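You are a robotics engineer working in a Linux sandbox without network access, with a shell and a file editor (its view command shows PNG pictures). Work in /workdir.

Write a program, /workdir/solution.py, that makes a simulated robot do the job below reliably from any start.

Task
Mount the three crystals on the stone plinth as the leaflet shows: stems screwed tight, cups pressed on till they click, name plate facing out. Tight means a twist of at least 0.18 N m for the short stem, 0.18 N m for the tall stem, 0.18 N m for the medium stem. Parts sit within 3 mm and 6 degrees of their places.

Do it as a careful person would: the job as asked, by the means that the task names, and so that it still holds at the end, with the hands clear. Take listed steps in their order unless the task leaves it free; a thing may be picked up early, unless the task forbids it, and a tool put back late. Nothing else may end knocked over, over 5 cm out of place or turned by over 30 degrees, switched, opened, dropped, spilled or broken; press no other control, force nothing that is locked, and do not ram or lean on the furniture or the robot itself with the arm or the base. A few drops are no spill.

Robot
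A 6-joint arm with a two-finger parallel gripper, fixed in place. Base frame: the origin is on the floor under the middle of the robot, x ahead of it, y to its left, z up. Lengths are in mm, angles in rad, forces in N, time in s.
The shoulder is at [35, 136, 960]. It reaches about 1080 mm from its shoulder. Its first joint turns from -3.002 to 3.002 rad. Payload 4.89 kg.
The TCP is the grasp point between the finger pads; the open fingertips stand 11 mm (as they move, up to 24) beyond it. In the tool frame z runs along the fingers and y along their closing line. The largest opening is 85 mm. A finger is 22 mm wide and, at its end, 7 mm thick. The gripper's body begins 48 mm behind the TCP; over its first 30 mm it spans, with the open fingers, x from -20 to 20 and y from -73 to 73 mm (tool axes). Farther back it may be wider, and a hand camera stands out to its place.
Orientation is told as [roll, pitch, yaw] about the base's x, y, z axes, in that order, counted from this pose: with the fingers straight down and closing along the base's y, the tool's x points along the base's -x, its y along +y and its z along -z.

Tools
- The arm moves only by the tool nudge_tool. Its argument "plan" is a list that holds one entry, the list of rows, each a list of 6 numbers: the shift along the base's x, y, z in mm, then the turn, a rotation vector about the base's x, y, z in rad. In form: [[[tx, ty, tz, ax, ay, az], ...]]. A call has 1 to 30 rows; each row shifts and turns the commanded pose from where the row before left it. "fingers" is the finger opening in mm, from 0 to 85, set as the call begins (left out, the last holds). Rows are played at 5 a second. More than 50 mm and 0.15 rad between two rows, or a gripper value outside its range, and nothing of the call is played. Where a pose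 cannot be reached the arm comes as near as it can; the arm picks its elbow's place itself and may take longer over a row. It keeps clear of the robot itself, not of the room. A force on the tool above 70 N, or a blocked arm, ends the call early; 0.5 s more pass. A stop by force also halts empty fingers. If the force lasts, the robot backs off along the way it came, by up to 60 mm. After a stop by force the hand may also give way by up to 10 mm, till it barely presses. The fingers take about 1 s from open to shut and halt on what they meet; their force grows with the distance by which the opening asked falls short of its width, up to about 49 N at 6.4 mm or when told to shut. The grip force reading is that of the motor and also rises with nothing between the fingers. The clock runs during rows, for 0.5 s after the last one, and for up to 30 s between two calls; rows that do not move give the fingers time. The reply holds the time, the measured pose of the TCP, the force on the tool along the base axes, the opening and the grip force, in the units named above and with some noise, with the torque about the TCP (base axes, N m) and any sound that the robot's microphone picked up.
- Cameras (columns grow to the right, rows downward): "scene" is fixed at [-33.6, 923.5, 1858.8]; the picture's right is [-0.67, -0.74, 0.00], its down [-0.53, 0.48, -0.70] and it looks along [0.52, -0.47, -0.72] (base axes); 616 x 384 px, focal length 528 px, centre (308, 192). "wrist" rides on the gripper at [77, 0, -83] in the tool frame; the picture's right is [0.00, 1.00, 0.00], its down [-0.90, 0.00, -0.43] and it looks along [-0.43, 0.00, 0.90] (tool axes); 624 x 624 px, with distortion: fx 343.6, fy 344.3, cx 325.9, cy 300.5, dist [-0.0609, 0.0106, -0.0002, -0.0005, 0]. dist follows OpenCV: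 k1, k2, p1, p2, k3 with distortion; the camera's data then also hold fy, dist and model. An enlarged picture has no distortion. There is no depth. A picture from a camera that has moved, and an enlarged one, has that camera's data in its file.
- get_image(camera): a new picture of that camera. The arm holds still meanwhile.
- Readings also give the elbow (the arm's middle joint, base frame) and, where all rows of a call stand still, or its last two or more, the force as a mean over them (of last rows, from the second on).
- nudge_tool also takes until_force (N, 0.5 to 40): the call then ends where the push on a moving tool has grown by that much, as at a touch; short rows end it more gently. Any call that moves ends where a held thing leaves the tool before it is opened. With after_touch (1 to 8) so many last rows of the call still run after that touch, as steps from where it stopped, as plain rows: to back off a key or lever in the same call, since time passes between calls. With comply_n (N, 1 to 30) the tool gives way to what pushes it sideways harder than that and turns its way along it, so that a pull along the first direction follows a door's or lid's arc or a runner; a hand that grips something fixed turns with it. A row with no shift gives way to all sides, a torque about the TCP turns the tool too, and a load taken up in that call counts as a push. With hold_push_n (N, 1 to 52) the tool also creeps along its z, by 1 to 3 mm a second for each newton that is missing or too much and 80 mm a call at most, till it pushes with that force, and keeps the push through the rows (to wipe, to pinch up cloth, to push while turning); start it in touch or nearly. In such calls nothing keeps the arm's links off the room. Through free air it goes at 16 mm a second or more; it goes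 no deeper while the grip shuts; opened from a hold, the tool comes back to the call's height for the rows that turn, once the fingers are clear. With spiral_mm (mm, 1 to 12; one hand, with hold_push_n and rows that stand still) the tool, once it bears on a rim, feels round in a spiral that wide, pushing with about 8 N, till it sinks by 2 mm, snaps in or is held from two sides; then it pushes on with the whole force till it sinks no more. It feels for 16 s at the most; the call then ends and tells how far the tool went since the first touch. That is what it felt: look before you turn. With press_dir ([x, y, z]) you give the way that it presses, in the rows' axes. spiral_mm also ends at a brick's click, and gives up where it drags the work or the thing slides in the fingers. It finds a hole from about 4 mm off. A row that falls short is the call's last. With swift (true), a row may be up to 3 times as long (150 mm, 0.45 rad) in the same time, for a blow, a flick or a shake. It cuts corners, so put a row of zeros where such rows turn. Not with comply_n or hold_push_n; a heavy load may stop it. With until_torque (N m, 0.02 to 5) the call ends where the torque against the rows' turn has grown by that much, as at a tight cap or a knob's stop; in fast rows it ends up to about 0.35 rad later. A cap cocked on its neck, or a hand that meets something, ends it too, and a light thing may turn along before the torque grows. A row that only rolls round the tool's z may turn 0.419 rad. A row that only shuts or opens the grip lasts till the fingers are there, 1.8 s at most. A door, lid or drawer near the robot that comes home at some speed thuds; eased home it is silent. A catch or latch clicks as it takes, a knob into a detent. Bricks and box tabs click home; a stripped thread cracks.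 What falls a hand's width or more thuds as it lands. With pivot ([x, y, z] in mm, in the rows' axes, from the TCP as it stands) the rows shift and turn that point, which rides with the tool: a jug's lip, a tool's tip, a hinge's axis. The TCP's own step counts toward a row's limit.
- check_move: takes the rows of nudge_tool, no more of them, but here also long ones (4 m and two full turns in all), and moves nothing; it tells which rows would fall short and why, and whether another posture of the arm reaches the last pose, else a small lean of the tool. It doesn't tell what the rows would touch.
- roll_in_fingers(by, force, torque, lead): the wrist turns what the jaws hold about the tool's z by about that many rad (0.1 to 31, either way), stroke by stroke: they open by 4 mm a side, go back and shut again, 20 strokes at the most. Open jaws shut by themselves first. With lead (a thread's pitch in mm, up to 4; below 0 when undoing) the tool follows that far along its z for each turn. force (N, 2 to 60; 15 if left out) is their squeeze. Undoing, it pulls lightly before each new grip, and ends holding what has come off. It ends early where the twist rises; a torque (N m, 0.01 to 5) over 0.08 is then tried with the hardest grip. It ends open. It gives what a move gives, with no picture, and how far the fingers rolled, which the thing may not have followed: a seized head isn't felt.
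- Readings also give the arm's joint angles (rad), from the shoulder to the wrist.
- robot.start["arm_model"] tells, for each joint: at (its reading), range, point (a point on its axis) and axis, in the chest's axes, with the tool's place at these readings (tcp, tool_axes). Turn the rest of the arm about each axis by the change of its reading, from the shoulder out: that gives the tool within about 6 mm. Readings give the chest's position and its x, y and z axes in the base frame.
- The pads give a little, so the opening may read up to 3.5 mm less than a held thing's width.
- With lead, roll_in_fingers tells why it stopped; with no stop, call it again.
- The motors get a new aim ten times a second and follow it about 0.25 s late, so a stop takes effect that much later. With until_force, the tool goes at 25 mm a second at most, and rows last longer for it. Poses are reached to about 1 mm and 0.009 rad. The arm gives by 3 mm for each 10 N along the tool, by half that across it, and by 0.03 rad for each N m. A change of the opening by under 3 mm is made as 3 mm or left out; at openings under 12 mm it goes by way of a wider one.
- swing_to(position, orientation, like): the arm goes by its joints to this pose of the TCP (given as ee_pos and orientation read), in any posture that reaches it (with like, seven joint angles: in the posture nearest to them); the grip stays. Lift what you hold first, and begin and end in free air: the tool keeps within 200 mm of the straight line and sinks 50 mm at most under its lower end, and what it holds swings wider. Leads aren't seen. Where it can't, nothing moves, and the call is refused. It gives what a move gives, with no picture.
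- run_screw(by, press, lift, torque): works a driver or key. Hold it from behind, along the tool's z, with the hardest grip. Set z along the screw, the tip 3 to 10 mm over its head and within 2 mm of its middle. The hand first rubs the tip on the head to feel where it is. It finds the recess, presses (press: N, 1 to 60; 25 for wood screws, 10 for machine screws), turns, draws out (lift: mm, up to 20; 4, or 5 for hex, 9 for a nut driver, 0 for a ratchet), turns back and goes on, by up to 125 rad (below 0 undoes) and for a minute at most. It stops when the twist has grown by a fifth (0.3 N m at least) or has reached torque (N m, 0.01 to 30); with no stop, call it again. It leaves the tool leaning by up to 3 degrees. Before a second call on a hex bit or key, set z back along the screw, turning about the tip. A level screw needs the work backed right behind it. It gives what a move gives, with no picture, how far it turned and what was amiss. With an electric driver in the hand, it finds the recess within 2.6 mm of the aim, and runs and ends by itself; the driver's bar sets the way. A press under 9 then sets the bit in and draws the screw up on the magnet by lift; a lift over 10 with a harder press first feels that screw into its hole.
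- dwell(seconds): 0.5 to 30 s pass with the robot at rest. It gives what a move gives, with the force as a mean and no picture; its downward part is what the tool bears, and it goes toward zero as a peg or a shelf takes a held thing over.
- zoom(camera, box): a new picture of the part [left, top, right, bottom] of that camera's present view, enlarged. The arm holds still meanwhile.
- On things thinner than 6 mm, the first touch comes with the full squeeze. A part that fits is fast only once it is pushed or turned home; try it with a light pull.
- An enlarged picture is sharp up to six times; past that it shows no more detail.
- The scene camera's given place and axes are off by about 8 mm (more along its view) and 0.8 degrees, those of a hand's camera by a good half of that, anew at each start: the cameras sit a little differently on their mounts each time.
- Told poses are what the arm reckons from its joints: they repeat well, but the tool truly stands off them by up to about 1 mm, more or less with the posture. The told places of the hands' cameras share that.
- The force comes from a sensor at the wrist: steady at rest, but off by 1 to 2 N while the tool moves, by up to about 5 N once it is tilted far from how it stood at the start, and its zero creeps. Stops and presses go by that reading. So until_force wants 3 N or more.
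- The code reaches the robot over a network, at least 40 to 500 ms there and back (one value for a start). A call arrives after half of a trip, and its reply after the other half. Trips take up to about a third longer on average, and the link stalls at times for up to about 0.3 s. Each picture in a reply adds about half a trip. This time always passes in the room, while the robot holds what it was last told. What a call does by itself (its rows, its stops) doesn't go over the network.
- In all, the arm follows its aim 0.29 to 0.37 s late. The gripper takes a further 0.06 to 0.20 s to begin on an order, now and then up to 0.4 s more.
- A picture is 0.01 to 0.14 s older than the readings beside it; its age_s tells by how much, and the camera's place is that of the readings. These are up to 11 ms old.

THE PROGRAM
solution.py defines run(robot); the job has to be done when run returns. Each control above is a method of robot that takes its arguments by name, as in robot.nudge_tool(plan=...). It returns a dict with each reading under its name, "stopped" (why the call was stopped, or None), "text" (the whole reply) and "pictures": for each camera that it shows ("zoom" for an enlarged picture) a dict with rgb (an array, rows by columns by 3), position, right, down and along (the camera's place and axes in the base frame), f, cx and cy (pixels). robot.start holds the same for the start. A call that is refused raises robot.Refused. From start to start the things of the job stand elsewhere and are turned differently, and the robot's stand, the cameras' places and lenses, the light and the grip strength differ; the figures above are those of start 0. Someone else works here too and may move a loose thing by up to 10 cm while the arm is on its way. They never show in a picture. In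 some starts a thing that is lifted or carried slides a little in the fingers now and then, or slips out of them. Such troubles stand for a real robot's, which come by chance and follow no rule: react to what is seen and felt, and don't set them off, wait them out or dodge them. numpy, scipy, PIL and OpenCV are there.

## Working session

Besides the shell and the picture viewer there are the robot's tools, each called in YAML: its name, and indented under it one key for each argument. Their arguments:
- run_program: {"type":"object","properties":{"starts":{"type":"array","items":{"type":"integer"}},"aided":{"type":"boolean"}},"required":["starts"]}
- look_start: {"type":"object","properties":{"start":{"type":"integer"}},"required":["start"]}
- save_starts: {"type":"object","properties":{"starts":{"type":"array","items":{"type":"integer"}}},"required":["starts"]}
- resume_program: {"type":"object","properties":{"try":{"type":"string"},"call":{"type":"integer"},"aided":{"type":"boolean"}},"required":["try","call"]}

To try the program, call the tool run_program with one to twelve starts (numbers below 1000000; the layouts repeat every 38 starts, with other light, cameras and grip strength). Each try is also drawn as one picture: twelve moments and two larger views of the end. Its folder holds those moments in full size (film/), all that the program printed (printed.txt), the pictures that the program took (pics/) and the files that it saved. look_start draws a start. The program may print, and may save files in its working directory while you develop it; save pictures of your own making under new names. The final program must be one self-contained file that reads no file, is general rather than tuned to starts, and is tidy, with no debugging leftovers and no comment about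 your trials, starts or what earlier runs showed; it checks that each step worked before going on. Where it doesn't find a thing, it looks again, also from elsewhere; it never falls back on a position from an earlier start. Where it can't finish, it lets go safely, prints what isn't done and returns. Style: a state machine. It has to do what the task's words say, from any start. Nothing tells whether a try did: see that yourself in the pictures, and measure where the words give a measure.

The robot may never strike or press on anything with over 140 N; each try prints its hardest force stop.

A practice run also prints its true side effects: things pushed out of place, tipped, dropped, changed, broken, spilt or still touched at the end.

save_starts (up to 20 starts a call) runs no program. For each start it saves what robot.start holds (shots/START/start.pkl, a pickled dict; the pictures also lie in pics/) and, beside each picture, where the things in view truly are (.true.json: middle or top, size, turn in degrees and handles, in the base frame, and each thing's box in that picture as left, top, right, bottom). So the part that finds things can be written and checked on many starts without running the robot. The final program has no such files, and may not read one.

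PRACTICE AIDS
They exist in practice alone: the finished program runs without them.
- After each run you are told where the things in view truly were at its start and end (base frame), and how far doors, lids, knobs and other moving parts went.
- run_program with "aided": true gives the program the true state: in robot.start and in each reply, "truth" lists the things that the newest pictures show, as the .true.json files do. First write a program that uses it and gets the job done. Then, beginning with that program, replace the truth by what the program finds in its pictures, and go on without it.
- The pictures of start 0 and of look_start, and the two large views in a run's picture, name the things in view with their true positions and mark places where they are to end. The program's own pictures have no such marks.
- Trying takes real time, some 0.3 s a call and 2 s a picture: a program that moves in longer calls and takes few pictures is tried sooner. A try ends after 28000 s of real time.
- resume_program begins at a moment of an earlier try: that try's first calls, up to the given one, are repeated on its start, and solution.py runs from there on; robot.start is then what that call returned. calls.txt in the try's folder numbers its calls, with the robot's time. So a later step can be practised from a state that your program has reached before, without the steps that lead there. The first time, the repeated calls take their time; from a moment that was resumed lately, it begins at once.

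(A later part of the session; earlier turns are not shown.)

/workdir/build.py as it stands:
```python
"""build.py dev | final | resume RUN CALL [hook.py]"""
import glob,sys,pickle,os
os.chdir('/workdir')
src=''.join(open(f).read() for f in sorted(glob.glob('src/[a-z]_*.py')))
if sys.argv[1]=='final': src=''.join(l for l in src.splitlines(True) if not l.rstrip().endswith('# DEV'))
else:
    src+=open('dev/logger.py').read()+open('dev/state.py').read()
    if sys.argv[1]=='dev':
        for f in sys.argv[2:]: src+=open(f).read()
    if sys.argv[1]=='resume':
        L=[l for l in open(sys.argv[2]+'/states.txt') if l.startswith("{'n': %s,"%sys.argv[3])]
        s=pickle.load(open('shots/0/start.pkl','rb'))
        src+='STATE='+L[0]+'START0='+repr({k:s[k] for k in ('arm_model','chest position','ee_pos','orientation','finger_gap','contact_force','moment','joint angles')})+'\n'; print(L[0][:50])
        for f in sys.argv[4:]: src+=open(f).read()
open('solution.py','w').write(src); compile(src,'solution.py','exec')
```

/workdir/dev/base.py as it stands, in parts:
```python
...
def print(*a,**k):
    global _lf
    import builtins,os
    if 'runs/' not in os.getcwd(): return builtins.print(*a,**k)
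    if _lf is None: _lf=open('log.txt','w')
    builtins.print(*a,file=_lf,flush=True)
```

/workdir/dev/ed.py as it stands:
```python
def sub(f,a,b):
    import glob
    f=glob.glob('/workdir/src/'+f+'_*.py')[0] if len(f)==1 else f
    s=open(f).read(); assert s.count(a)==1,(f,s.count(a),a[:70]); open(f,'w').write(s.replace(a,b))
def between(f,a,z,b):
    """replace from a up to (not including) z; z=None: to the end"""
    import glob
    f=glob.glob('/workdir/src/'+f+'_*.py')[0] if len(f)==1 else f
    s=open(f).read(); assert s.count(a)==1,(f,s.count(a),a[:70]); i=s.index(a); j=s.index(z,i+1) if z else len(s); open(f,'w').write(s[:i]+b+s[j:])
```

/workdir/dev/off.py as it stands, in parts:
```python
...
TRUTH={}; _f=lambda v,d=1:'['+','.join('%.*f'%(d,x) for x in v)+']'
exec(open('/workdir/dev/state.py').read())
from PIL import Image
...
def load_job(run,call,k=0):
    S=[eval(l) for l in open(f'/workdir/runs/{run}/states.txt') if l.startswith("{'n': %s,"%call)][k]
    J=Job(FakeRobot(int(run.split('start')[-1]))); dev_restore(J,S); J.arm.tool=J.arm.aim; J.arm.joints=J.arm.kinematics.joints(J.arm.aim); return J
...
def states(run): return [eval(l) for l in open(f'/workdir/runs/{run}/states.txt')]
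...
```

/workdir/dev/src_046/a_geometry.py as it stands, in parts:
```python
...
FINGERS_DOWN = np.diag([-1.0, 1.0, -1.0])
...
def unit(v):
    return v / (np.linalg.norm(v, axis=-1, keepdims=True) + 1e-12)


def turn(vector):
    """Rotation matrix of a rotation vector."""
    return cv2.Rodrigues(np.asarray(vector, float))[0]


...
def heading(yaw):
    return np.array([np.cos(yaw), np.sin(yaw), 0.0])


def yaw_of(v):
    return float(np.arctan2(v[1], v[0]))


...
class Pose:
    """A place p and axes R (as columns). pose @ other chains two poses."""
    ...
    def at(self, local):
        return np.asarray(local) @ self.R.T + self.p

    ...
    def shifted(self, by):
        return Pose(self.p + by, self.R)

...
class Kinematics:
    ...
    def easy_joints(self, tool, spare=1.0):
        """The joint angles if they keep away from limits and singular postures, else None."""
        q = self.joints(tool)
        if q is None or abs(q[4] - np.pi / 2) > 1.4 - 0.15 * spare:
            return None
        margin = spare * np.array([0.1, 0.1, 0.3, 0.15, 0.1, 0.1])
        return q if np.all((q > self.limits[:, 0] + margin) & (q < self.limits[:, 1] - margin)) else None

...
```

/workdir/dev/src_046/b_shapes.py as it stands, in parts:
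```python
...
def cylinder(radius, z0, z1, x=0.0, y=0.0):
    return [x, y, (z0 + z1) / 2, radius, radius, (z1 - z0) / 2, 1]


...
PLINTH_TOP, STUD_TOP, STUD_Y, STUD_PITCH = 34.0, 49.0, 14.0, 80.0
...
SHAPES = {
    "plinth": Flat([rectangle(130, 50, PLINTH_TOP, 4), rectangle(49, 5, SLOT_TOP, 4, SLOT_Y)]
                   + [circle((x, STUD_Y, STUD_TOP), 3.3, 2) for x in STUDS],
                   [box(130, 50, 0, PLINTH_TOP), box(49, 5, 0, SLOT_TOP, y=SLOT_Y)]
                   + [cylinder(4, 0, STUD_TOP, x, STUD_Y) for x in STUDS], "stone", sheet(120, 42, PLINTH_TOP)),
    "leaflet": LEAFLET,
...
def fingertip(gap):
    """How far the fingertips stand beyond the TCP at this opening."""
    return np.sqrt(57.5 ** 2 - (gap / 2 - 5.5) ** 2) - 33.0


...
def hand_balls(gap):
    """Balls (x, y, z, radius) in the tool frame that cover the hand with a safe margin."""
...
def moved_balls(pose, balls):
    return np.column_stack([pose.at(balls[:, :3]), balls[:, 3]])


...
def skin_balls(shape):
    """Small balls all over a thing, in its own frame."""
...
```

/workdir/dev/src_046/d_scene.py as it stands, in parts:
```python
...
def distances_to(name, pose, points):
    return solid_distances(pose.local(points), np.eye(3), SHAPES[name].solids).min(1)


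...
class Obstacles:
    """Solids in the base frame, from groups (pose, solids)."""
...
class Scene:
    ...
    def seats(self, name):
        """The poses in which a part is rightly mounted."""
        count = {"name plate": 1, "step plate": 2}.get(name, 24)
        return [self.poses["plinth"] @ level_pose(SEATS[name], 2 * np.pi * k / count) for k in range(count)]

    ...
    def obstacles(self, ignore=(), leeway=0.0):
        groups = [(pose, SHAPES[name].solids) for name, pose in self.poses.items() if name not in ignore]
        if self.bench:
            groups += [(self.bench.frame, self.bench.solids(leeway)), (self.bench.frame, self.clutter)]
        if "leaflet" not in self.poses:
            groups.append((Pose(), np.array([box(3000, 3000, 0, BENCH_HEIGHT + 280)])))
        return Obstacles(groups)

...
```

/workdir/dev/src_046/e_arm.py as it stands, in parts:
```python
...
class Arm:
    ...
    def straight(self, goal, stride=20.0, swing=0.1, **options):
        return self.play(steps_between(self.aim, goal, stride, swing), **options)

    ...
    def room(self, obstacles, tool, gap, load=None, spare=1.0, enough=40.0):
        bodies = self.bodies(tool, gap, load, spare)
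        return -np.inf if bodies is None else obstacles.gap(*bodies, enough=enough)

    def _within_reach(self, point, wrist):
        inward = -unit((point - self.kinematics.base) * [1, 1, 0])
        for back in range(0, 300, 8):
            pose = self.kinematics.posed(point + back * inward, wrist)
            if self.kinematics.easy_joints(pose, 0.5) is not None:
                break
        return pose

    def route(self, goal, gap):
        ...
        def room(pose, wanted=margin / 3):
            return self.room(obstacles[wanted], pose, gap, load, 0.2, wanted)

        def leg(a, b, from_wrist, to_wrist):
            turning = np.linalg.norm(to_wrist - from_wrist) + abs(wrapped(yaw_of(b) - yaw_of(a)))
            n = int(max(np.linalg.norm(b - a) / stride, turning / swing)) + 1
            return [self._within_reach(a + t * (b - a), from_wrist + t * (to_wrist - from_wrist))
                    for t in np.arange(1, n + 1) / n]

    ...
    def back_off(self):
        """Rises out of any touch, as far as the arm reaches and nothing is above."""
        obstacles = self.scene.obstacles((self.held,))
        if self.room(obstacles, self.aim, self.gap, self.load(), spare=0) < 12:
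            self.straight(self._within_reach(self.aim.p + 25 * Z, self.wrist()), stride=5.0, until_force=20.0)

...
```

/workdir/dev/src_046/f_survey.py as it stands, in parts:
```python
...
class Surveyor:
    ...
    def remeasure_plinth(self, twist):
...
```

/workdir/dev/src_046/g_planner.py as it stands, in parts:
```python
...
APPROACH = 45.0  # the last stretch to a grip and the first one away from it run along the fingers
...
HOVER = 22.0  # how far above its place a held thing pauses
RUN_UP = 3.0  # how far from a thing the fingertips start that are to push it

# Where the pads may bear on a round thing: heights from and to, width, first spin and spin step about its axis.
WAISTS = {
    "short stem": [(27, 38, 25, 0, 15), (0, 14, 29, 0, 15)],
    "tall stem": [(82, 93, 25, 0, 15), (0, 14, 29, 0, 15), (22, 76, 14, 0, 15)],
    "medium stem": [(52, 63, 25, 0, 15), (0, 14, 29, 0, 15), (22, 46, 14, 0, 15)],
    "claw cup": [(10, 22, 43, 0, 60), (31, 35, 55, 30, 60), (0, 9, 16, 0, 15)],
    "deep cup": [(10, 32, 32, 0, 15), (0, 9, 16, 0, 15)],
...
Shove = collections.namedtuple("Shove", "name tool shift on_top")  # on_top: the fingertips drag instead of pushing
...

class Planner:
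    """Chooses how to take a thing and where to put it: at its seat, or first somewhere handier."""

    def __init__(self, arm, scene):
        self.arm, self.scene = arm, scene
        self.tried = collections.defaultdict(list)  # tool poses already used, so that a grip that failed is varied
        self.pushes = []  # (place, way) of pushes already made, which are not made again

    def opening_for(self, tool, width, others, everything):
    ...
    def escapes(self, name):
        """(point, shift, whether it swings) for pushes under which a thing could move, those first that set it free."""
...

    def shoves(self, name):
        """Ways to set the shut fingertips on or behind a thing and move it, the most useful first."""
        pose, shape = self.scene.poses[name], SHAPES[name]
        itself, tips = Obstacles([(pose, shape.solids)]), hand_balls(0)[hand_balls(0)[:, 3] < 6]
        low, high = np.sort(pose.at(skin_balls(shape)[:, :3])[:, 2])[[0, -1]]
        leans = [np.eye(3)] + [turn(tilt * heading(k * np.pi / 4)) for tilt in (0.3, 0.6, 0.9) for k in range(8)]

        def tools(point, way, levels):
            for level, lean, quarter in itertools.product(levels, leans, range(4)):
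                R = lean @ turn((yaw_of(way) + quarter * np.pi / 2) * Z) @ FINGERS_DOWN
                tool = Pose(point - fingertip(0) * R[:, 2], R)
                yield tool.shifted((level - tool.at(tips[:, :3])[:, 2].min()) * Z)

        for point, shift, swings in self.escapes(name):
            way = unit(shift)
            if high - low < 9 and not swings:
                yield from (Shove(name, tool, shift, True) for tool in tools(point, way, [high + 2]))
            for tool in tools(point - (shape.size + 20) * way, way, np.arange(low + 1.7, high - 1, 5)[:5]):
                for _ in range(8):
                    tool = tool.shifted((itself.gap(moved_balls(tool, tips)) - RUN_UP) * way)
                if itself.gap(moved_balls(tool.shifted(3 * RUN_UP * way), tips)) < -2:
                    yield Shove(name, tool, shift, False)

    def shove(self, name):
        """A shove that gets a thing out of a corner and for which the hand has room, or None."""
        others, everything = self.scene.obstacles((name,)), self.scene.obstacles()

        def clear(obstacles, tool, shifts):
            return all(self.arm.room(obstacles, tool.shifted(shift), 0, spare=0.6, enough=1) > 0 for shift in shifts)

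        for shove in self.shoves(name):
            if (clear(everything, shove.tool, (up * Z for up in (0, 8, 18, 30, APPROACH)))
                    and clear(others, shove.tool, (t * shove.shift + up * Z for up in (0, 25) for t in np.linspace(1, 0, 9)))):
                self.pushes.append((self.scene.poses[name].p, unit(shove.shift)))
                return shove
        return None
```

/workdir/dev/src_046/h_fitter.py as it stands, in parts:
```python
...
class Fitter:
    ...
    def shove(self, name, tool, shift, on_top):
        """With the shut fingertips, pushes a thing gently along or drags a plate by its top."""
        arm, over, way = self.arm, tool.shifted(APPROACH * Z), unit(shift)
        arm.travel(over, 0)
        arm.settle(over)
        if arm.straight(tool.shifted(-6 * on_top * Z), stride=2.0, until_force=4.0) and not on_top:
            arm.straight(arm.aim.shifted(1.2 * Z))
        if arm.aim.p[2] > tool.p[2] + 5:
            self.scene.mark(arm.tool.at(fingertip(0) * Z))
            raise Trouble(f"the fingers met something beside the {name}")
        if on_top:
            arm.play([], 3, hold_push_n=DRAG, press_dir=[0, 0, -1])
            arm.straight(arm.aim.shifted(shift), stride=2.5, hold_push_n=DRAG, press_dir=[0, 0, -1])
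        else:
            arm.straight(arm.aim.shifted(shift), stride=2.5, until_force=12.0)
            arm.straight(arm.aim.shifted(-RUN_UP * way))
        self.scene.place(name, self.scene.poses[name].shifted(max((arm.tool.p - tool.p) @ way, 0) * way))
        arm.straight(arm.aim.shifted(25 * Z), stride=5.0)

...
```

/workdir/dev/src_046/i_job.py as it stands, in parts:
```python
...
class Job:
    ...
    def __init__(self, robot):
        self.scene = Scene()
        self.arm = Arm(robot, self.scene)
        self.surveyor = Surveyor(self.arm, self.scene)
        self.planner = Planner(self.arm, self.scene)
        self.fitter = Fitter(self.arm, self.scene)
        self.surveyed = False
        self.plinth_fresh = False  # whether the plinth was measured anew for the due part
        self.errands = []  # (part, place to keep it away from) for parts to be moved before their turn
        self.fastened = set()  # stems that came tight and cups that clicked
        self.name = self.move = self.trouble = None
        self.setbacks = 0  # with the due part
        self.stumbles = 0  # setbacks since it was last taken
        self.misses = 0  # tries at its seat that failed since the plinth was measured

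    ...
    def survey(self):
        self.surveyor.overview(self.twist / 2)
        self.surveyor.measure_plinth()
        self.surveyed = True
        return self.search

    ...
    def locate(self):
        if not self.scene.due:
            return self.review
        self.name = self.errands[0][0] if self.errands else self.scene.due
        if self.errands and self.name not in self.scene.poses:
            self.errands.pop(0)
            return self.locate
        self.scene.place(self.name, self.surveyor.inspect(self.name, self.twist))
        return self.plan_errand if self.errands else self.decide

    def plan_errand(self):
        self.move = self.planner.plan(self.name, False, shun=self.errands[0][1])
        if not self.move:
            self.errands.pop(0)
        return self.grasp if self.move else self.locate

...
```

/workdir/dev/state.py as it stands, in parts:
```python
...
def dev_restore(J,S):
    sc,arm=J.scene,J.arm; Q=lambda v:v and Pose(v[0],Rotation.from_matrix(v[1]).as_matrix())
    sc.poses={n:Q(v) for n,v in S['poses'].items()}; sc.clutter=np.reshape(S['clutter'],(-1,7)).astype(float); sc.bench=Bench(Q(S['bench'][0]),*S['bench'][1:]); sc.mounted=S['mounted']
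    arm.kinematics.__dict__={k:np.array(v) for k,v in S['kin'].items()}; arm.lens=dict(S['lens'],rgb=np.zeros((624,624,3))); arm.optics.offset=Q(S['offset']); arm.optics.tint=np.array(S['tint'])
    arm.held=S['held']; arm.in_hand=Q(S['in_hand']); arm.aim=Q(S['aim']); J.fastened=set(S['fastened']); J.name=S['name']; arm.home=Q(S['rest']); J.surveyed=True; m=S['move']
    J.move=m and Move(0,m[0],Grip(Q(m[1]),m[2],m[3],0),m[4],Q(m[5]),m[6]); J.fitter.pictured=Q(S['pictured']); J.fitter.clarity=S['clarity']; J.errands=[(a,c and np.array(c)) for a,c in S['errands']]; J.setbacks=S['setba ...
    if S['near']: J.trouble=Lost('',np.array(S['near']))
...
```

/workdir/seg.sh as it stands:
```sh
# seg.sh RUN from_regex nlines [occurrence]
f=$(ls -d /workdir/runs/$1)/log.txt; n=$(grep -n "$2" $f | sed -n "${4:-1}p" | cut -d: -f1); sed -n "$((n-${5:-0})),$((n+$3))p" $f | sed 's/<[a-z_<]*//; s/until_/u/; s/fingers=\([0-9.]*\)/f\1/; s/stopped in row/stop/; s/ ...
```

```bash
cd /workdir && sed -n '/def read_plinth/,/def fly_over/p' src/f_survey.py | head -120; grep -n "def " src/f_survey.py; grep -n '"plinth"' -A4 src/b_shapes.py; grep -n "^PLINTH_TOP\|^STUD\|^SLOT\|^PLATE_TH\|^PIN_L" src/b_shapes.py
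```

```text
    def read_plinth(self, views):
        scene = self.scene
        plinth = calibrate(self.arm.optics, scene.poses["plinth"], views + self.wide,
                           (6, 5, 4, 3, 2, 1.5, 1, 0.7, 0.5, 0.5, 0.4))
        if len(views) < 4 or likeness(SHAPES["plinth"], plinth, views) < 0.5:
            raise Trouble("the plinth could not be measured")
        scene.poses["plinth"], self.first_views = plinth, views
        for name in scene.poses.keys() - {"plinth"}:
            rough = scene.poses[name].shifted((plinth.p - scene.poses[name].p) * Z)
            scene.poses[name] = fit(LEAFLET, rough, self.wide, LEVEL, (8, 6, 4, 3, 2, 1.5))
            for view in self.wide:
                view.hide(scene.poses[name].at(LEAFLET.edges[:, :3]), 9)
        scene.bench = Bench.seen_in(self.wide, self.arm.optics, scene.bench.frame.p)
        scene.bench.frame.p[2] = plinth.p[2]

    def fly_over(self, twist):
7:def level_attitudes(height=0.0, period=2 * np.pi, step=0.07):
11:def is_upright(pose):
15:def resting_attitudes(shape, heights, leaning):
39:def ends_in(holder, offsets=(0,), leans=(0,)):
45:def lettering(pose, views, heights):
58:def read_name_plate(score, pose, views):
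68:    def __init__(self, arm, scene):
75:    def doubt(self, name):
78:    def weighed(self, name, score, pose):
83:    def hunch(self, name):
94:    def spots(self, views, shape, near, radius, step, height, least=0.5):
105:    def find_flat(self, name, views, near, radius, grain, attitudes, least=0.5):
116:    def overview(self, swing):
129:    def read_overview(self, near):
143:    def measure_plinth(self):
158:    def read_plinth(self, views):
173:    def fly_over(self, twist):
190:    def search(self, near, twist):
199:    def recalibrate(self, views):
212:    def read_bench(self, views):
230:    def screened(self, name, views):
239:    def judge(self, name, pose, views):
251:    def follow_plinth(self, views):
262:    def read_fixtures(self, views):
283:    def stray_plates(self, name, views, near, radius):
313:    def round_parts(self, name, views, near, radius, leaning):
336:    def candidates(self, name, views, near, radius, leaning):
346:    def read_parts(self, names, views, near, radius):
363:    def read_clutter(self, views):
378:    def look_round(self, point, radius, distance, twist=0.0):
394:        def worth(triple):
406:    def refine(shape, pose, views):
429:    def measure(self, name, pose, views):
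434:    def rivals(self, name, pose, views):
441:    def inspect(self, name, twist):
455:    def plinth_in_place(self):
465:    def remeasure_plinth(self, twist):
238:TOPS = {"peg board": BOARD_TOP, "crystal board": BOARD_TOP, "plate rest": BOARD_TOP, "plinth": PLINTH_TOP + 3}
239-PEGS = list(itertools.product((-35, 35), (-65, 0, 65)))
240-RINGS = [(0, 9, 24), (-35, -60, 18), (35, -60, 18)]
241-STAIRS = [*range(0, 70, 7), *range(70, 270, 15)]  # the heights of the steps that stand for the leaflet's slope
242-LEAFLET = Flat([loop([(-210, -96, 3), (210, -96, 3), (210, 54, 265), (-210, 54, 265)], 10)],
--
247:    "plinth": Flat([rectangle(130, 50, PLINTH_TOP, 4), rectangle(49, 5, SLOT_TOP, 4, SLOT_Y)]
248-                   + [circle((x, STUD_Y, STUD_TOP), 3.3, 2) for x in STUDS],
249-                   [box(130, 50, 0, PLINTH_TOP), box(49, 5, 0, SLOT_TOP, y=SLOT_Y)]
250-                   + [cylinder(4, 0, STUD_TOP, x, STUD_Y) for x in STUDS], "stone", sheet(120, 42, PLINTH_TOP)),
251-    "leaflet": LEAFLET,
226:PLINTH_TOP, STUD_TOP, STUD_Y, STUD_PITCH = 34.0, 49.0, 14.0, 80.0
227:SLOT_Y, SLOT_TOP = -36.0, 44.0
228:PLATE_THICKNESS, BOARD_TOP, REST_TOP, CUP_FLOOR, PIN_LENGTH = 5.0, 10.0, 19.0, 14.0, 9.0
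229:STUDS = (-STUD_PITCH, 0.0, STUD_PITCH)
```

```bash
cd /workdir && sed -n '143,157p;173,282p;363,405p;429,472p' src/f_survey.py
```

```text
    def measure_plinth(self):
        """Looks at the plinth from all round, which also tells how the camera sits on the hand."""
        arm, scene = self.arm, self.scene
        top = scene.poses["plinth"].at(PLINTH_TOP * Z)
        views = []
        for pitch, lean, spin in ((-0.1, -0.4, 0), (0.1, 0.1, -1.4), (-0.3, 0, -2.6), (-0.55, 0, 0),
                                  (-0.1, 0.4, 0.4), (0.0, -0.1, 1.6), (-0.3, 0.1, 2.6)):
            options = (arm.viewpoint(top, (pitch - more, lean, spin), distance)
                       for more in (0, 0.15, 0.3, 0.45) for distance in (300, 350, 400, 450, 500))
            pose = next((pose for pose in options if pose), None)
            if pose:
                arm.travel(pose)
                views.append(arm.close_up(top, 155))
        self.read_plinth(views)

    def fly_over(self, twist):
        """Overlapping pictures of the bench on both sides of the plinth."""
        arm, bench = self.arm, self.scene.bench
        middle = bench.frame.local(self.scene.poses["plinth"].p)[1]
        ys = np.linspace(max(middle - 350, bench.low[1] + 200), min(middle + 370, bench.high[1] - 200), 5)
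        views = []
        for x, y in [(bench.low[0] + 140, y) for y in ys] + [(bench.low[0] + 340, y) for y in ys[::-1]]:
            point = bench.frame.at((x, y, 0))
            spin = wrapped(yaw_of(bench.frame.R[:, 0]) - yaw_of(point)) + 0.15 + twist / 2
            options = (arm.viewpoint(point, (pitch, lean, spin), distance) for lean in (0, -0.2, 0.2)
                       for pitch in (0.05, -0.1, -0.25, -0.4, -0.55) for distance in (440, 490, 540))
            pose = next((pose for pose in options if pose), None)
            if pose:
                arm.travel(pose, 85)
                views += [arm.picture([0, 0, 350, 350]), arm.picture([274, 0, 624, 350])]
        return views

    def search(self, near, twist):
        """Looks over the bench, and closely round a point if one is given; finds all that is not where it was."""
        scene = self.scene
        views = []
        if near is not None:
            with contextlib.suppress(Trouble):
                views += self.look_round(np.append(near[:2], scene.bench.level + 20), 170, 360, twist)
        self.read_bench(views + self.fly_over(twist))

    def recalibrate(self, views):
        """Lets pictures from all over the bench have their say in how the camera sits on the hand."""
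        scene, optics, shape = self.scene, self.arm.optics, SHAPES["plinth"]
        old, offset, near = scene.poses["plinth"], optics.offset, self.first_views
        far = [view for view in views if view.sees(old.at(shape.patch)).mean() > 0.4]
        before = likeness(shape, old, near + far)
        plinth = calibrate(optics, old, near + far, (1.5, 1.2, 1, 1, 0.7, 0.7, 0.5, 0.5, 0.4, 0.4))
        if likeness(shape, plinth, near + far) > before and likeness(shape, plinth, far) > 0.5:
            scene.poses["plinth"], scene.bench.frame.p[2] = plinth, plinth.p[2]
        else:
            optics.offset = offset
        self.first_views = []

    def read_bench(self, views):
        scene = self.scene
        if self.first_views:
            self.recalibrate(views)
        self.follow_plinth(views)
        for name in scene.poses.keys() & {*FIXTURES, *SEATS} - set(scene.mounted):
            if self.judge(name, scene.poses[name], views) < SURE:
                del scene.poses[name]
        scene.clutter = scene.clutter[:0]
        if scene.due and scene.due not in scene.poses:
            for pose in (scene.seats(scene.due)[0].shifted(up * Z) for up in (5.0, 2.5, 0.0)):
                if self.judge(scene.due, pose, views) > SURE + 0.1:
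                    scene.poses[scene.due] = pose
        self.read_fixtures(views)
        self.read_parts([name for name in SEATS if name not in scene.poses], views, scene.poses["plinth"].p, 620)
        self.read_clutter(views + self.wide)

    @contextlib.contextmanager
    def screened(self, name, views):
        """For a while, leaves out of the views what other known things hide of this one."""
        screens = self.scene.screens(name, self.arm.held)
        for view in views:
            view.screens = screens
        yield
        for view in views:
            view.screens = None

    def judge(self, name, pose, views):
        """The likeness of a thing at, or within a hair of, a pose."""
        shape = SHAPES[name]
        chosen = best_views(views, pose.at(shape.patch), 6)
        with self.screened(name, chosen):
            pose = fit(shape, pose, chosen, UPRIGHT, (1.2, 0.8, 0.5))
            score = likeness(shape, pose, chosen, strict=True)
            if name == "name plate":
                score, _ = read_name_plate(score, pose, chosen)
        print("JUDGE", name, round(score, 2))  # DEV
        return self.weighed(name, score, pose)

    def follow_plinth(self, views):
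        """Finds the plinth again if it has been moved."""
        old = self.scene.poses["plinth"]
        still = self.judge("plinth", old, views)
        if still < 0.6:
            score, pose = max(((self.judge("plinth", pose, views), pose) for _, pose in self.find_flat(
                "plinth", views, old.p, 200, 3.0, [Pose(R=turn(a * Z) @ old.R) for a in np.arange(-1.2, 1.2, 0.05)], -1)),
                key=lambda entry: entry[0])
            if score > max(still + 0.05, POSSIBLE):
                self.scene.move_plinth(pose)

    def read_fixtures(self, views):
        """Finds the two boards, the name plate in its holder and the step plate on its rest."""
        poses = self.scene.poses
        for name, least, attitudes in (
                ("crystal board", 0.3, level_attitudes()), ("peg board", 0.3, level_attitudes(0, np.pi)),
                ("step plate", 0.58, level_attitudes(REST_TOP, np.pi)), ("plate rest", 0.3, level_attitudes(0, np.pi))):
            found = [] if name in poses else self.find_flat(name, views, poses["plinth"].p, 520, 3.0, attitudes)
            print("FLAT", name, [round(score, 2) for score, _ in found])  # DEV
            found = [(score, pose) for score, pose in found if score > least and self.scene.overlap(name, pose) < 0.1]
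            if name == "crystal board":
                found = [(likeness(SHAPES[name], pose, views, strict=True)
                          * (0.2 + likeness(SHAPES["name plate"], pose @ HOLDER, views, 1.0, strict=True)), pose)
                         for _, board in found for pose in (board, board @ HALF_TURN)]
            if found:
                poses[name] = max(found, key=lambda entry: entry[0])[1]
                if name == "step plate":
                    poses.setdefault("plate rest", poses[name].shifted(-REST_TOP * Z))
        if "name plate" not in poses and "crystal board" in poses:
            if self.judge("name plate", poses["crystal board"] @ HOLDER, views) > SURE:
                poses["name plate"] = poses["crystal board"] @ HOLDER

    def read_clutter(self, views):
        """Marks what else stands on the bench: columns behind which no view shows the bare top."""
        scene, bench = self.scene, self.scene.bench
        points = grid(bench.frame, *(np.arange(a + 45, b - 45, 8.0) for a, b in zip(bench.low, bench.high)))
        filled, heights = np.ones(points.shape[:2], bool), np.zeros(points.shape[:2])
        for height in range(4, 125, 12):
            bare, seen = mosaic(views, points + height * Z, "bench")
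            filled &= (bare < 0.2) & (seen >= 2)
            heights[filled] = height + 14
        heights = ndimage.maximum_filter(heights * ndimage.binary_opening(heights > 0, np.ones((2, 2))), 2)[1::2, 1::2]
        cells = bench.frame.local(points[1::2, 1::2][heights > 0]) - 4
        scene.clutter = np.reshape([box(12, 12, 0, h, x, y) for (x, y, _), h in zip(cells, heights[heights > 0])], (-1, 7))
        for name, pose in scene.poses.items():
            scene.place(name, pose)

    def look_round(self, point, radius, distance, twist=0.0):
        """Pictures of what is within radius of a point, from up to three sides."""
        arm = self.arm
        spin = float(np.clip(arm.wrist()[2], -1.0, 1.0))
        options = []
        for pitch, lean in itertools.product((0.2, -0.05, -0.3, -0.55, -0.8), (-0.5, -0.25, 0, 0.25, 0.5)):
            poses = (arm.viewpoint(point, (pitch + twist / 8, lean, spin + twist), distance + more) for more in (0, 60, 120))
            pose = next((pose for pose in poses if pose), None)
            if pose:
                eye = pose.at(CAMERA.p)
                ray = unit(eye - point)
                options.append((pose, ray, min(ray[2], 0.85) - np.linalg.norm(eye - point) / 1000
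                                + self.scene.sight(point, eye) / 30))
        if len(options) < 3:
            raise Trouble("there is no place to look from")

        def worth(triple):
            return sum(merit for _, _, merit in triple) + 2.5 * min(
                min(0.75, np.linalg.norm(a[1] - b[1])) for a, b in itertools.combinations(triple, 2))

        views = []
        for pose, _, _ in sorted(max(itertools.combinations(options, 3), key=worth),
                                 key=lambda option: np.linalg.norm(option[0].p - arm.aim.p)):
            arm.travel(pose, 85)
            views.append(arm.look_past(point, radius))
        return views

    @staticmethod
    def measure(self, name, pose, views):
        with self.screened(name, views):
            entry = self.refine(SHAPES[name], pose, views)
            return read_name_plate(*entry, views) if name == "name plate" else entry

    def rivals(self, name, pose, views):
        """Convincing (likeness, pose) pairs for a round part about there, which may lie quite another way."""
        found = [self.measure(name, other, views) for leaning in (False, True)
                 for _, other in self.candidates(name, views, pose.at(SHAPES[name].middle), 30, leaning)[:2]]
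        print("RIVALS", [round(score, 2) for score, _ in found])  # DEV
        return [(score - 0.02, other) for score, other in found if score > SURE + 0.1]

    def inspect(self, name, twist):
        """Measures a thing from close by, where it is believed to be."""
        shape, pose = SHAPES[name], self.scene.poses.get(name)
        if pose is None:
            raise Lost(f"the {name} is nowhere to be seen", self.hunch(name))
        views = self.look_round(pose.at(shape.middle), shape.size + 25, max(230, 2.3 * shape.size), twist)
        score, seen = self.measure(name, pose, views)
        if name in WAISTS and (score < SURE or not is_upright(seen)):
            score, seen = max([(score, seen), *self.rivals(name, pose, views)], key=lambda entry: entry[0])
        print("INSPECT", name, round(score, 2), (seen.p - pose.p).round(1), dev_err(name, seen))  # DEV
        if score < SURE:
            raise Lost(f"the {name} is not where it was", pose.p)
        return seen

    def plinth_in_place(self):
        """Whether one picture from where the hand is shows the plinth where it is believed to be."""
        shape, pose = SHAPES["plinth"], self.scene.poses["plinth"]
        views = [self.arm.look_past(pose.at(shape.middle), 160)]
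        with self.screened("plinth", views):
            seen = fit(shape, pose, views, LEVEL)
            score = likeness(shape, seen, views, least=0.01)
        print("PLINTH", round(score, 2), round(apart(shape, pose, seen), 1), dev_err("plinth", pose))  # DEV
        return score > 0.3 and apart(shape, pose, seen) < 5.5

    def remeasure_plinth(self, twist):
        try:
            self.scene.move_plinth(self.inspect("plinth", twist))
        except Lost:
            self.follow_plinth(self.look_round(self.scene.poses["plinth"].p, 260, 450, twist))
            self.scene.move_plinth(self.inspect("plinth", twist))
```

```bash
cd /workdir && cat > /tmp/e.py <<'EOF'
exec(open('/workdir/dev/ed.py').read())
sub('e','''    def _within_reach(self, point, wrist):
        inward''','''    def within_reach(self, point, wrist, spare=0.5):
        """The tool pose at a point, or as much nearer to the robot as it takes."""
        inward''')
sub('e','easy_joints(pose, 0.5) is not None:\n                break','easy_joints(pose, spare) is not None:\n                break')
sub('e','''            return [self._within_reach(a''','''            return [self.within_reach(a''')
sub('e','self.straight(self._within_reach(','self.straight(self.within_reach(')
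sub('g','''RUN_UP = 3.0  # how far from a thing the fingertips start that are to push it
''','''RUN_UP = 3.0  # how far from a thing the fingertips start that are to push it
HAUL = 35.0  # how far the plinth may be drawn from where it stood
''')
sub('g','''class Planner:''','''def tips_at(tool):
    balls = hand_balls(0)
    return moved_balls(tool, balls[balls[:, 3] < 6])


def tips_over(point, way, levels):
    """Tool poses that have the shut fingertips over a point at these levels, the upright ones first."""
    leans = [np.eye(3)] + [turn(tilt * heading(k * np.pi / 4)) for tilt in (0.3, 0.6, 0.9) for k in range(8)]
    for level, lean, quarter in itertools.product(levels, leans, range(4)):
        R = lean @ turn((yaw_of(way) + quarter * np.pi / 2) * Z) @ FINGERS_DOWN
        tool = Pose(point - fingertip(0) * R[:, 2], R)
        yield tool.shifted((level - tips_at(tool)[:, 2].min()) * Z)


def tips_behind(thing, point, way, levels):
    """Those poses moved along the way till the fingertips are just short of a thing's solids."""
    for tool in tips_over(point, way, levels):
        for _ in range(8):
            tool = tool.shifted((thing.gap(tips_at(tool)) - RUN_UP) * way)
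        if thing.gap(tips_at(tool.shifted(3 * RUN_UP * way))) < -2:
            yield tool


class Planner:''')
between('g','    def shoves(self, name):',None,'''    def shoves(self, name):
        """Ways to set the shut fingertips on or behind a thing and move it, the most useful first."""
        pose, shape = self.scene.poses[name], SHAPES[name]
        itself = Obstacles([(pose, shape.solids)])
        low, high = np.sort(pose.at(skin_balls(shape)[:, :3])[:, 2])[[0, -1]]
        for point, shift, swings in self.escapes(name):
            way = unit(shift)
            if high - low < 9 and not swings:
                yield from (Shove(name, tool, shift, True) for tool in tips_over(point, way, [high + 2]))
            for tool in tips_behind(itself, point - (shape.size + 20) * way, way, np.arange(low + 1.7, high - 1, 5)[:5]):
                yield Shove(name, tool, shift, False)

    def with_room(self, name, shoves):
        """The first of some shoves on a thing for which the hand has room, or None."""
        others, everything = self.scene.obstacles((name,)), self.scene.obstacles()

        def clear(obstacles, tool, shifts):
            return all(self.arm.room(obstacles, tool.shifted(shift), 0, spare=0.6, enough=1) > 0 for shift in shifts)

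        for shove in shoves:
            if (clear(everything, shove.tool, (up * Z for up in (0, 8, 18, 30, APPROACH)))
                    and clear(others, shove.tool, (t * shove.shift + up * Z for up in (0, 25) for t in np.linspace(1, 0, 9)))):
                return shove
        return None

    def shove(self, name):
        """A shove that gets a thing out of a corner, or None."""
        shove = self.with_room(name, self.shoves(name))
        if shove:
            self.pushes.append((self.scene.poses[name].p, unit(shove.shift)))
        return shove

    def shortfall(self, origin):
        """The plinth's shift that brings its slot, over which the hand cannot lean outward, into easy reach."""
        over, moved = self.scene.seats("name plate")[0].p + (APPROACH + 4 * HOVER) * Z, self.scene.poses["plinth"].p - origin
        wanted = moved + self.arm.within_reach(over, (0, 0, 0), 1.0).p - over
        return wanted * HAUL / max(np.linalg.norm(wanted), HAUL) - moved if np.linalg.norm(moved) < HAUL else 0 * moved

    def in_the_way(self, shift):
        """The things that the plinth would come too close to with this shift."""
        plinth = self.scene.poses["plinth"]

        def gap(name, there):
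            return distances_to("plinth", there, self.scene.poses[name].at(skin_balls(SHAPES[name])[:, :3])).min()

        return [name for name in self.scene.poses
                if name != "plinth" and gap(name, plinth.shifted(shift)) < min(gap(name, plinth) - 2, 20)]

    def haul(self, shift):
        """A shove that draws the plinth along by its middle stud, or None."""
        stud, way = self.scene.poses["plinth"] @ Pose((0, STUD_Y, PLINTH_TOP)), unit(shift)
        solids = Obstacles([(stud, np.array([cylinder(4, 0, STUD_TOP - PLINTH_TOP)]))])
        return self.with_room("plinth", (Shove("plinth", tool, shift + RUN_UP * way, False)
                                         for tool in tips_behind(solids, stud.p - 40 * way, way, [stud.p[2] + 3.5])))


''')
sub('h','''            arm.straight(arm.aim.shifted(shift), stride=2.5, until_force=12.0)''','''            arm.straight(arm.aim.shifted(shift), stride=2.5, until_force=35.0 if name == "plinth" else 12.0)''')
sub('i','''        self.surveyed = False
''','''        self.surveyed = False
        self.origin = None  # where the plinth stood at first
        self.hauls = 3  # rounds left in which it may be drawn nearer
''')
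sub('i','''        self.surveyed = True
''','''        self.surveyed, self.origin = True, self.scene.poses["plinth"].p
''')
sub('i','''            return self.review
        self.name''','''            return self.review
        if self.hauls and not self.errands:
            return self.draw_near
        self.name''')
sub('i','''    def plan_errand(self):''','''    def draw_near(self):
        """Draws the bare plinth a little nearer if it stands at the very end of the arm's reach."""
        shift = self.planner.shortfall(self.origin)
        if np.linalg.norm(shift) < 12:
            self.hauls = 0
            return self.locate
        self.hauls -= 1
        blockers = self.planner.in_the_way(shift)
        self.errands = [(name, self.origin) for name in blockers if name in WAISTS]
        shove = not blockers and self.planner.haul(shift)
        print("HAUL", shift.round(1), blockers, bool(shove))  # DEV
        if shove:
            self.fitter.shove(*shove)
            self.surveyor.remeasure_plinth(self.twist)
        return self.locate

    def plan_errand(self):''')
sub('/workdir/dev/state.py',"J.surveyed=True; m=S['move']","J.surveyed=True; m=S['move']; J.origin=sc.poses['plinth'].p; J.hauls=0 if S['name'] else 3")
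EOF
python /tmp/e.py; tail -5 src/g_planner.py | cat -A | cut -c1-40; cat > /tmp/t.py <<'EOF'
exec(open('/workdir/dev/off.py').read())
for run in sorted(glob.glob('runs/04[2457]_*')):
    run=run[5:]; S=[s for s in states(run) if s['state']=='locate'][0]
    J=load_job(run,S['n']); sh=J.planner.shortfall(J.origin)
    if sh.any() and np.linalg.norm(sh)>0.1:
        t=time.time(); h=J.planner.haul(sh); print(run,sh,J.planner.in_the_way(sh),h and (h.tool.p,h.tool.axis,h.shift),J.scene.poses['plinth'].at((0,STUD_Y,PLINTH_TOP)),time.time()-t)
EOF
OMP_NUM_THREADS=1 timeout 500 python /tmp/t.py
```

```text
        solids = Obstacles([(stud, np.ar
        return self.with_room("plinth", 
                                        
$
$
045_start74 [-22.92  -7.13   0.  ] ['tall stem', 'selenite tower'] (array([903.55, 277.94, 801.86]), array([ 0.,  0., -1.]), array([-25.78,  -8.02,   0.  ])) [882.22 271.3  774.12] 0.08915901184082031
047_start86 [-23.06  -6.65   0.  ] [] (array([911.71, 255.23, 800.82]), array([ 0.,  0., -1.]), array([-25.94,  -7.48,   0.  ])) [890.24 249.04 773.08] 0.0544435977935791
```

```bash
cd /workdir && sed -i 's/(APPROACH + 4 \* HOVER) \* Z, self/(APPROACH + 2 * HOVER) * Z, self/' src/g_planner.py && cat >> /tmp/t.py <<'EOF'
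        print({n:round(distances_to('plinth',J.scene.poses['plinth'],p.at(skin_balls(SHAPES[n])[:,:3])).min()) for n,p in J.scene.poses.items()}, J.errands)
EOF
OMP_NUM_THREADS=1 timeout 500 python /tmp/t.py; python build.py dev
```

```text
045_start74 [-15.28  -4.75   0.  ] ['tall stem'] (array([903.55, 277.94, 801.86]), array([ 0.,  0., -1.]), array([-18.14,  -5.65,   0.  ])) [882.22 271.3  774.12] 0.08596920967102051
{'plinth': -14, 'leaflet': 72, 'crystal board': 46, 'peg board': 113, 'step plate': 150, 'plate rest': 145, 'name plate': 71, 'tall stem': 24, 'medium stem': 103, 'claw cup': 86, 'deep cup': 189, 'wide cup': 32, 'rose quartz ball': 234, 'amethyst point': 255, 'selenite tower': 36, 'short stem': 82} []
047_start86 [-15.37  -4.43   0.  ] [] (array([911.71, 255.23, 800.82]), array([ 0.,  0., -1.]), array([-18.26,  -5.26,   0.  ])) [890.24 249.04 773.08] 0.046443939208984375
{'plinth': -14, 'leaflet': 48, 'crystal board': 82, 'peg board': 104, 'step plate': 155, 'plate rest': 149, 'name plate': 109, 'short stem': 224, 'tall stem': 57, 'medium stem': 115, 'claw cup': 137, 'deep cup': 215, 'wide cup': 197, 'rose quartz ball': 66, 'amethyst point': 83, 'selenite tower': 36} []
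```

run_program:
  starts: [86,74]
  aided: true

```text
start 86: the program ran to its end; ended at 1425 s after 707 calls; force stops 0; side effects: none; picture: runs/048_start86/film.png
truly, at the start (base frame, mm): stone plinth middle [904.0, 251.0, 764.0], turned 95.0 degrees; step plate middle [667.0, 258.0, 761.0], turned -80.0 degrees; name plate middle [814.0, -28.0, 765.0], turned -103.0 degrees; rose quartz ball middle [776.0, 131.0, 764.0], turned 129.0 degrees; amethyst point middle [761.0, 233.0, 778.0], turned 152.0 degrees; selenite tower middle [917.0, 66.0, 774.0], turned -173.0 degrees; short stem middle [594.0, 315.0, 753.0], turned -103.0 degrees; claw cup middle [724.0, 490.0, 767.0], turned -166.0 degrees; tall stem middle [778.0, 414.0, 757.0], turned -34.0 degrees; deep cup middle [641.0, 489.0, 756.0], turned 174.0 degrees; medium stem middle [706.0, 422.0, 753.0], turned -51.0 degrees; wide cup middle [730.0, 563.0, 760.0], turned 162.0 degrees; plate rest middle [667.0, 258.0, 749.0], turned -80.0 degrees
truly, at the end (base frame, mm): stone plinth middle [898.0, 249.0, 764.0], turned 95.0 degrees; step plate middle [884.0, 248.0, 776.0], turned -85.0 degrees; name plate middle [934.0, 252.0, 789.0], turned 95.0 degrees; rose quartz ball middle [891.0, 168.0, 864.0], turned 134.0 degrees; amethyst point middle [884.0, 248.0, 931.0], turned 155.0 degrees; selenite tower middle [876.0, 328.0, 897.0], turned -151.0 degrees; short stem middle [891.0, 168.0, 806.0], turned 89.0 degrees; claw cup middle [891.0, 168.0, 841.0], turned 155.0 degrees; tall stem middle [884.0, 248.0, 833.0], turned 125.0 degrees; deep cup middle [884.0, 248.0, 895.0], turned 150.0 degrees; medium stem middle [876.0, 327.0, 818.0], turned 157.0 degrees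; wide cup middle [876.0, 327.0, 860.0], turned 164.0 degrees; plate rest middle [667.0, 258.0, 749.0], turned -80.0 degrees

start 74: the program ran to its end; ended at 1525 s after 739 calls; force stops 0; side effects: none; picture: runs/048_start74/film.png
truly, at the start (base frame, mm): stone plinth middle [896.0, 271.0, 764.0], turned 90.0 degrees; step plate middle [661.0, 276.0, 761.0], turned -83.0 degrees; name plate middle [865.0, 25.0, 765.0], turned -90.0 degrees; rose quartz ball middle [809.0, -114.0, 764.0], turned -137.0 degrees; amethyst point middle [717.0, -93.0, 778.0], turned -22.0 degrees; selenite tower middle [792.0, 200.0, 774.0], turned 89.0 degrees; short stem middle [873.0, 512.0, 760.0], turned -17.0 degrees; claw cup middle [738.0, 436.0, 757.0], turned -71.0 degrees; tall stem middle [801.0, 346.0, 753.0], turned -96.0 degrees; deep cup middle [715.0, 558.0, 766.0], turned -32.0 degrees; medium stem middle [717.0, 279.0, 753.0], turned -106.0 degrees; wide cup middle [952.0, 455.0, 750.0], turned 1.0 degrees; crystal board middle [790.0, 25.0, 749.0], turned -90.0 degrees
truly, at the end (base frame, mm): stone plinth middle [890.0, 269.0, 764.0], turned 91.0 degrees; step plate middle [876.0, 269.0, 776.0], turned -89.0 degrees; name plate middle [926.0, 270.0, 789.0], turned 91.0 degrees; rose quartz ball middle [877.0, 189.0, 864.0], turned -47.0 degrees; amethyst point middle [877.0, 269.0, 931.0], turned 16.0 degrees; selenite tower middle [876.0, 349.0, 897.0], turned 94.0 degrees; short stem middle [877.0, 189.0, 806.0], turned 23.0 degrees; tall stem middle [876.0, 269.0, 833.0], turned 157.0 degrees; deep cup middle [876.0, 269.0, 895.0], turned -47.0 degrees; medium stem middle [875.0, 349.0, 818.0], turned 117.0 degrees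; wide cup middle [875.0, 349.0, 860.0], turned 52.0 degrees; crystal board middle [790.0, 25.0, 749.0], turned -90.0 degrees
```

```bash
cd /workdir && W=230 ./seg.sh 048_start86 '^HAUL' 22; W=230 ./seg.sh 048_start74 '^HAUL' 16 2; grep "MOVE name" runs/048*/log.txt
```

```text
HAUL [-15.4  -4.4   0. ] [] True
#55 fingers 1 f0.0| [846.4,-55.4,1084.0] [-0.059,-0.244,-0.003] F[0.1,1.1,-0.4] M[-0.16,0.05,-0.06] g0.0/31 
#56 travel 19 | [911.7,256.0,845.6] [0.000,0.000,-1.292] F[0.1,0.6,-0.6] M[-0.08,0.01,-0.01] g0.0/31 
#57 settle 2 | [911.7,255.7,845.9] [0.000,0.000,-1.290] F[0.2,0.6,-0.4] M[-0.10,0.02,-0.01] g0.0/31 
#58 shove 23 uforce=4.0| [912.0,254.6,801.2] [0.000,0.000,-1.290] F[-0.1,0.3,0.2] M[-0.04,-0.03,-0.01] g0.0/30 
#59 shove 8 uforce=35.0| [898.2,251.0,804.6] [0.014,0.000,-1.290] F[13.5,4.7,2.1] M[-0.05,-0.17,-0.01] g0.0/30 
#60 shove 1 | [898.3,251.0,804.5] [0.009,0.000,-1.289] F[6.0,2.1,2.4] M[-0.07,-0.09,-0.01] g0.0/31 
#61 shove 6 | [896.2,250.6,825.9] [0.000,0.000,-1.290] F[0.3,0.6,-0.8] M[-0.09,0.04,-0.03] g0.0/31 
#62 fingers 1 f85.0| [896.2,250.6,825.9] [0.000,0.000,-1.290] F[0.2,0.4,-1.0] M[-0.08,0.03,-0.01] g85.2/0 
#63 travel 9 | [863.4,332.0,990.3] [-0.244,-0.446,-0.586] F[0.0,0.8,-0.8] M[-0.15,0.05,-0.09] g85.2/0 
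#64 pic32 look_round
#65 travel 13 | [874.4,113.1,966.8] [0.326,0.386,-1.094] F[-0.5,0.5,-0.6] M[-0.03,-0.08,-0.03] g85.2/0 
#66 pic33 look_round
#67 travel 10 | [742.0,170.1,937.8] [0.801,-0.246,-1.032] F[-0.3,-0.8,-1.0] M[0.09,-0.03,0.05] g85.2/0 
#68 pic34 look_round
INSPECT plinth 0.74 [ 7.1  2.3 -0.1] err[-0.2,-0.2,-0.4] tilt 0/0 yaw+0.4
== locate None (call 68, cpu 74, real 168)
== draw_near None (call 68, cpu 74, real 168)
== locate None (call 68, cpu 74, real 168)
#69 travel 11 | [717.8,182.4,915.2] [-0.037,0.319,-1.044] F[-0.9,0.1,0.5] M[-0.04,-0.17,0.01] g85.2/0 
#70 pic35 look_round
#71 travel 9 | [595.7,157.7,889.7] [0.726,0.058,-1.009] F[0.0,-0.3,-0.8] M[0.05,0.00,0.00] g85.2/0 
#72 pic36 look_round
HAUL [-15.3  -4.8   0. ] [] True
#75 fingers 1 f0.0| [694.2,394.1,814.1] [0.002,-0.916,-0.527] F[0.7,-6.0,0.7] M[0.55,0.19,0.49] g0.0/36 
#76 travel 17 | [903.4,277.4,846.6] [0.005,0.000,-1.262] F[-0.6,0.2,0.1] M[-0.04,-0.09,-0.01] g0.0/36 
#77 settle 2 | [903.6,278.4,846.6] [0.005,0.000,-1.271] F[-0.7,-0.3,0.1] M[0.03,-0.11,0.00] g0.0/36 
#78 shove 23 uforce=4.0| [903.7,278.5,802.5] [0.005,0.000,-1.271] F[-0.7,0.2,0.3] M[-0.03,-0.11,0.01] g0.0/36 
#79 shove 8 uforce=35.0| [890.0,274.1,806.4] [0.019,0.005,-1.271] F[15.4,5.3,3.9] M[0.12,-0.25,0.00] g0.0/36 
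#80 shove 1 | [890.2,274.2,806.3] [0.010,0.005,-1.270] F[5.8,1.4,4.7] M[-0.02,-0.10,0.02] g0.0/36 
#81 shove 6 | [888.4,273.7,827.1] [0.002,0.005,-1.270] F[-0.5,0.0,-1.0] M[-0.01,-0.07,-0.02] g0.0/36 
#82 fingers 1 f85.0| [888.4,273.8,827.1] [0.002,0.005,-1.270] F[-0.5,-0.0,-0.8] M[0.01,-0.08,-0.02] g85.0/0 
#83 travel 9 | [852.9,352.7,991.6] [-0.241,-0.443,-0.562] F[-0.4,-3.7,-0.4] M[0.43,-0.03,0.14] g85.0/0 
#84 pic38 look_round
#85 travel 13 | [869.8,133.7,967.5] [0.332,0.389,-1.070] F[0.0,1.4,1.3] M[-0.29,0.00,-0.06] g85.0/0 
#86 pic39 look_round
#87 travel 10 | [735.5,187.3,939.0] [0.799,-0.243,-1.008] F[0.6,-3.7,2.4] M[0.26,0.26,0.32] g85.0/0 
#88 pic40 look_round
INSPECT plinth 0.64 [7.5 2.4 0.2] err[0.5,0.6,0.9] tilt 0/0 yaw-0.3
== locate tall stem (call 88, cpu 107, real 232)
runs/048_start74/log.txt:MOVE name plate True w 3 slant 7 open 19 merit 4.5 [927. 270. 774.] 1.0
runs/048_start86/log.txt:MOVE name plate True w 3 slant 7 open 19 merit 5.4 [934. 252. 773.] 1.0
```

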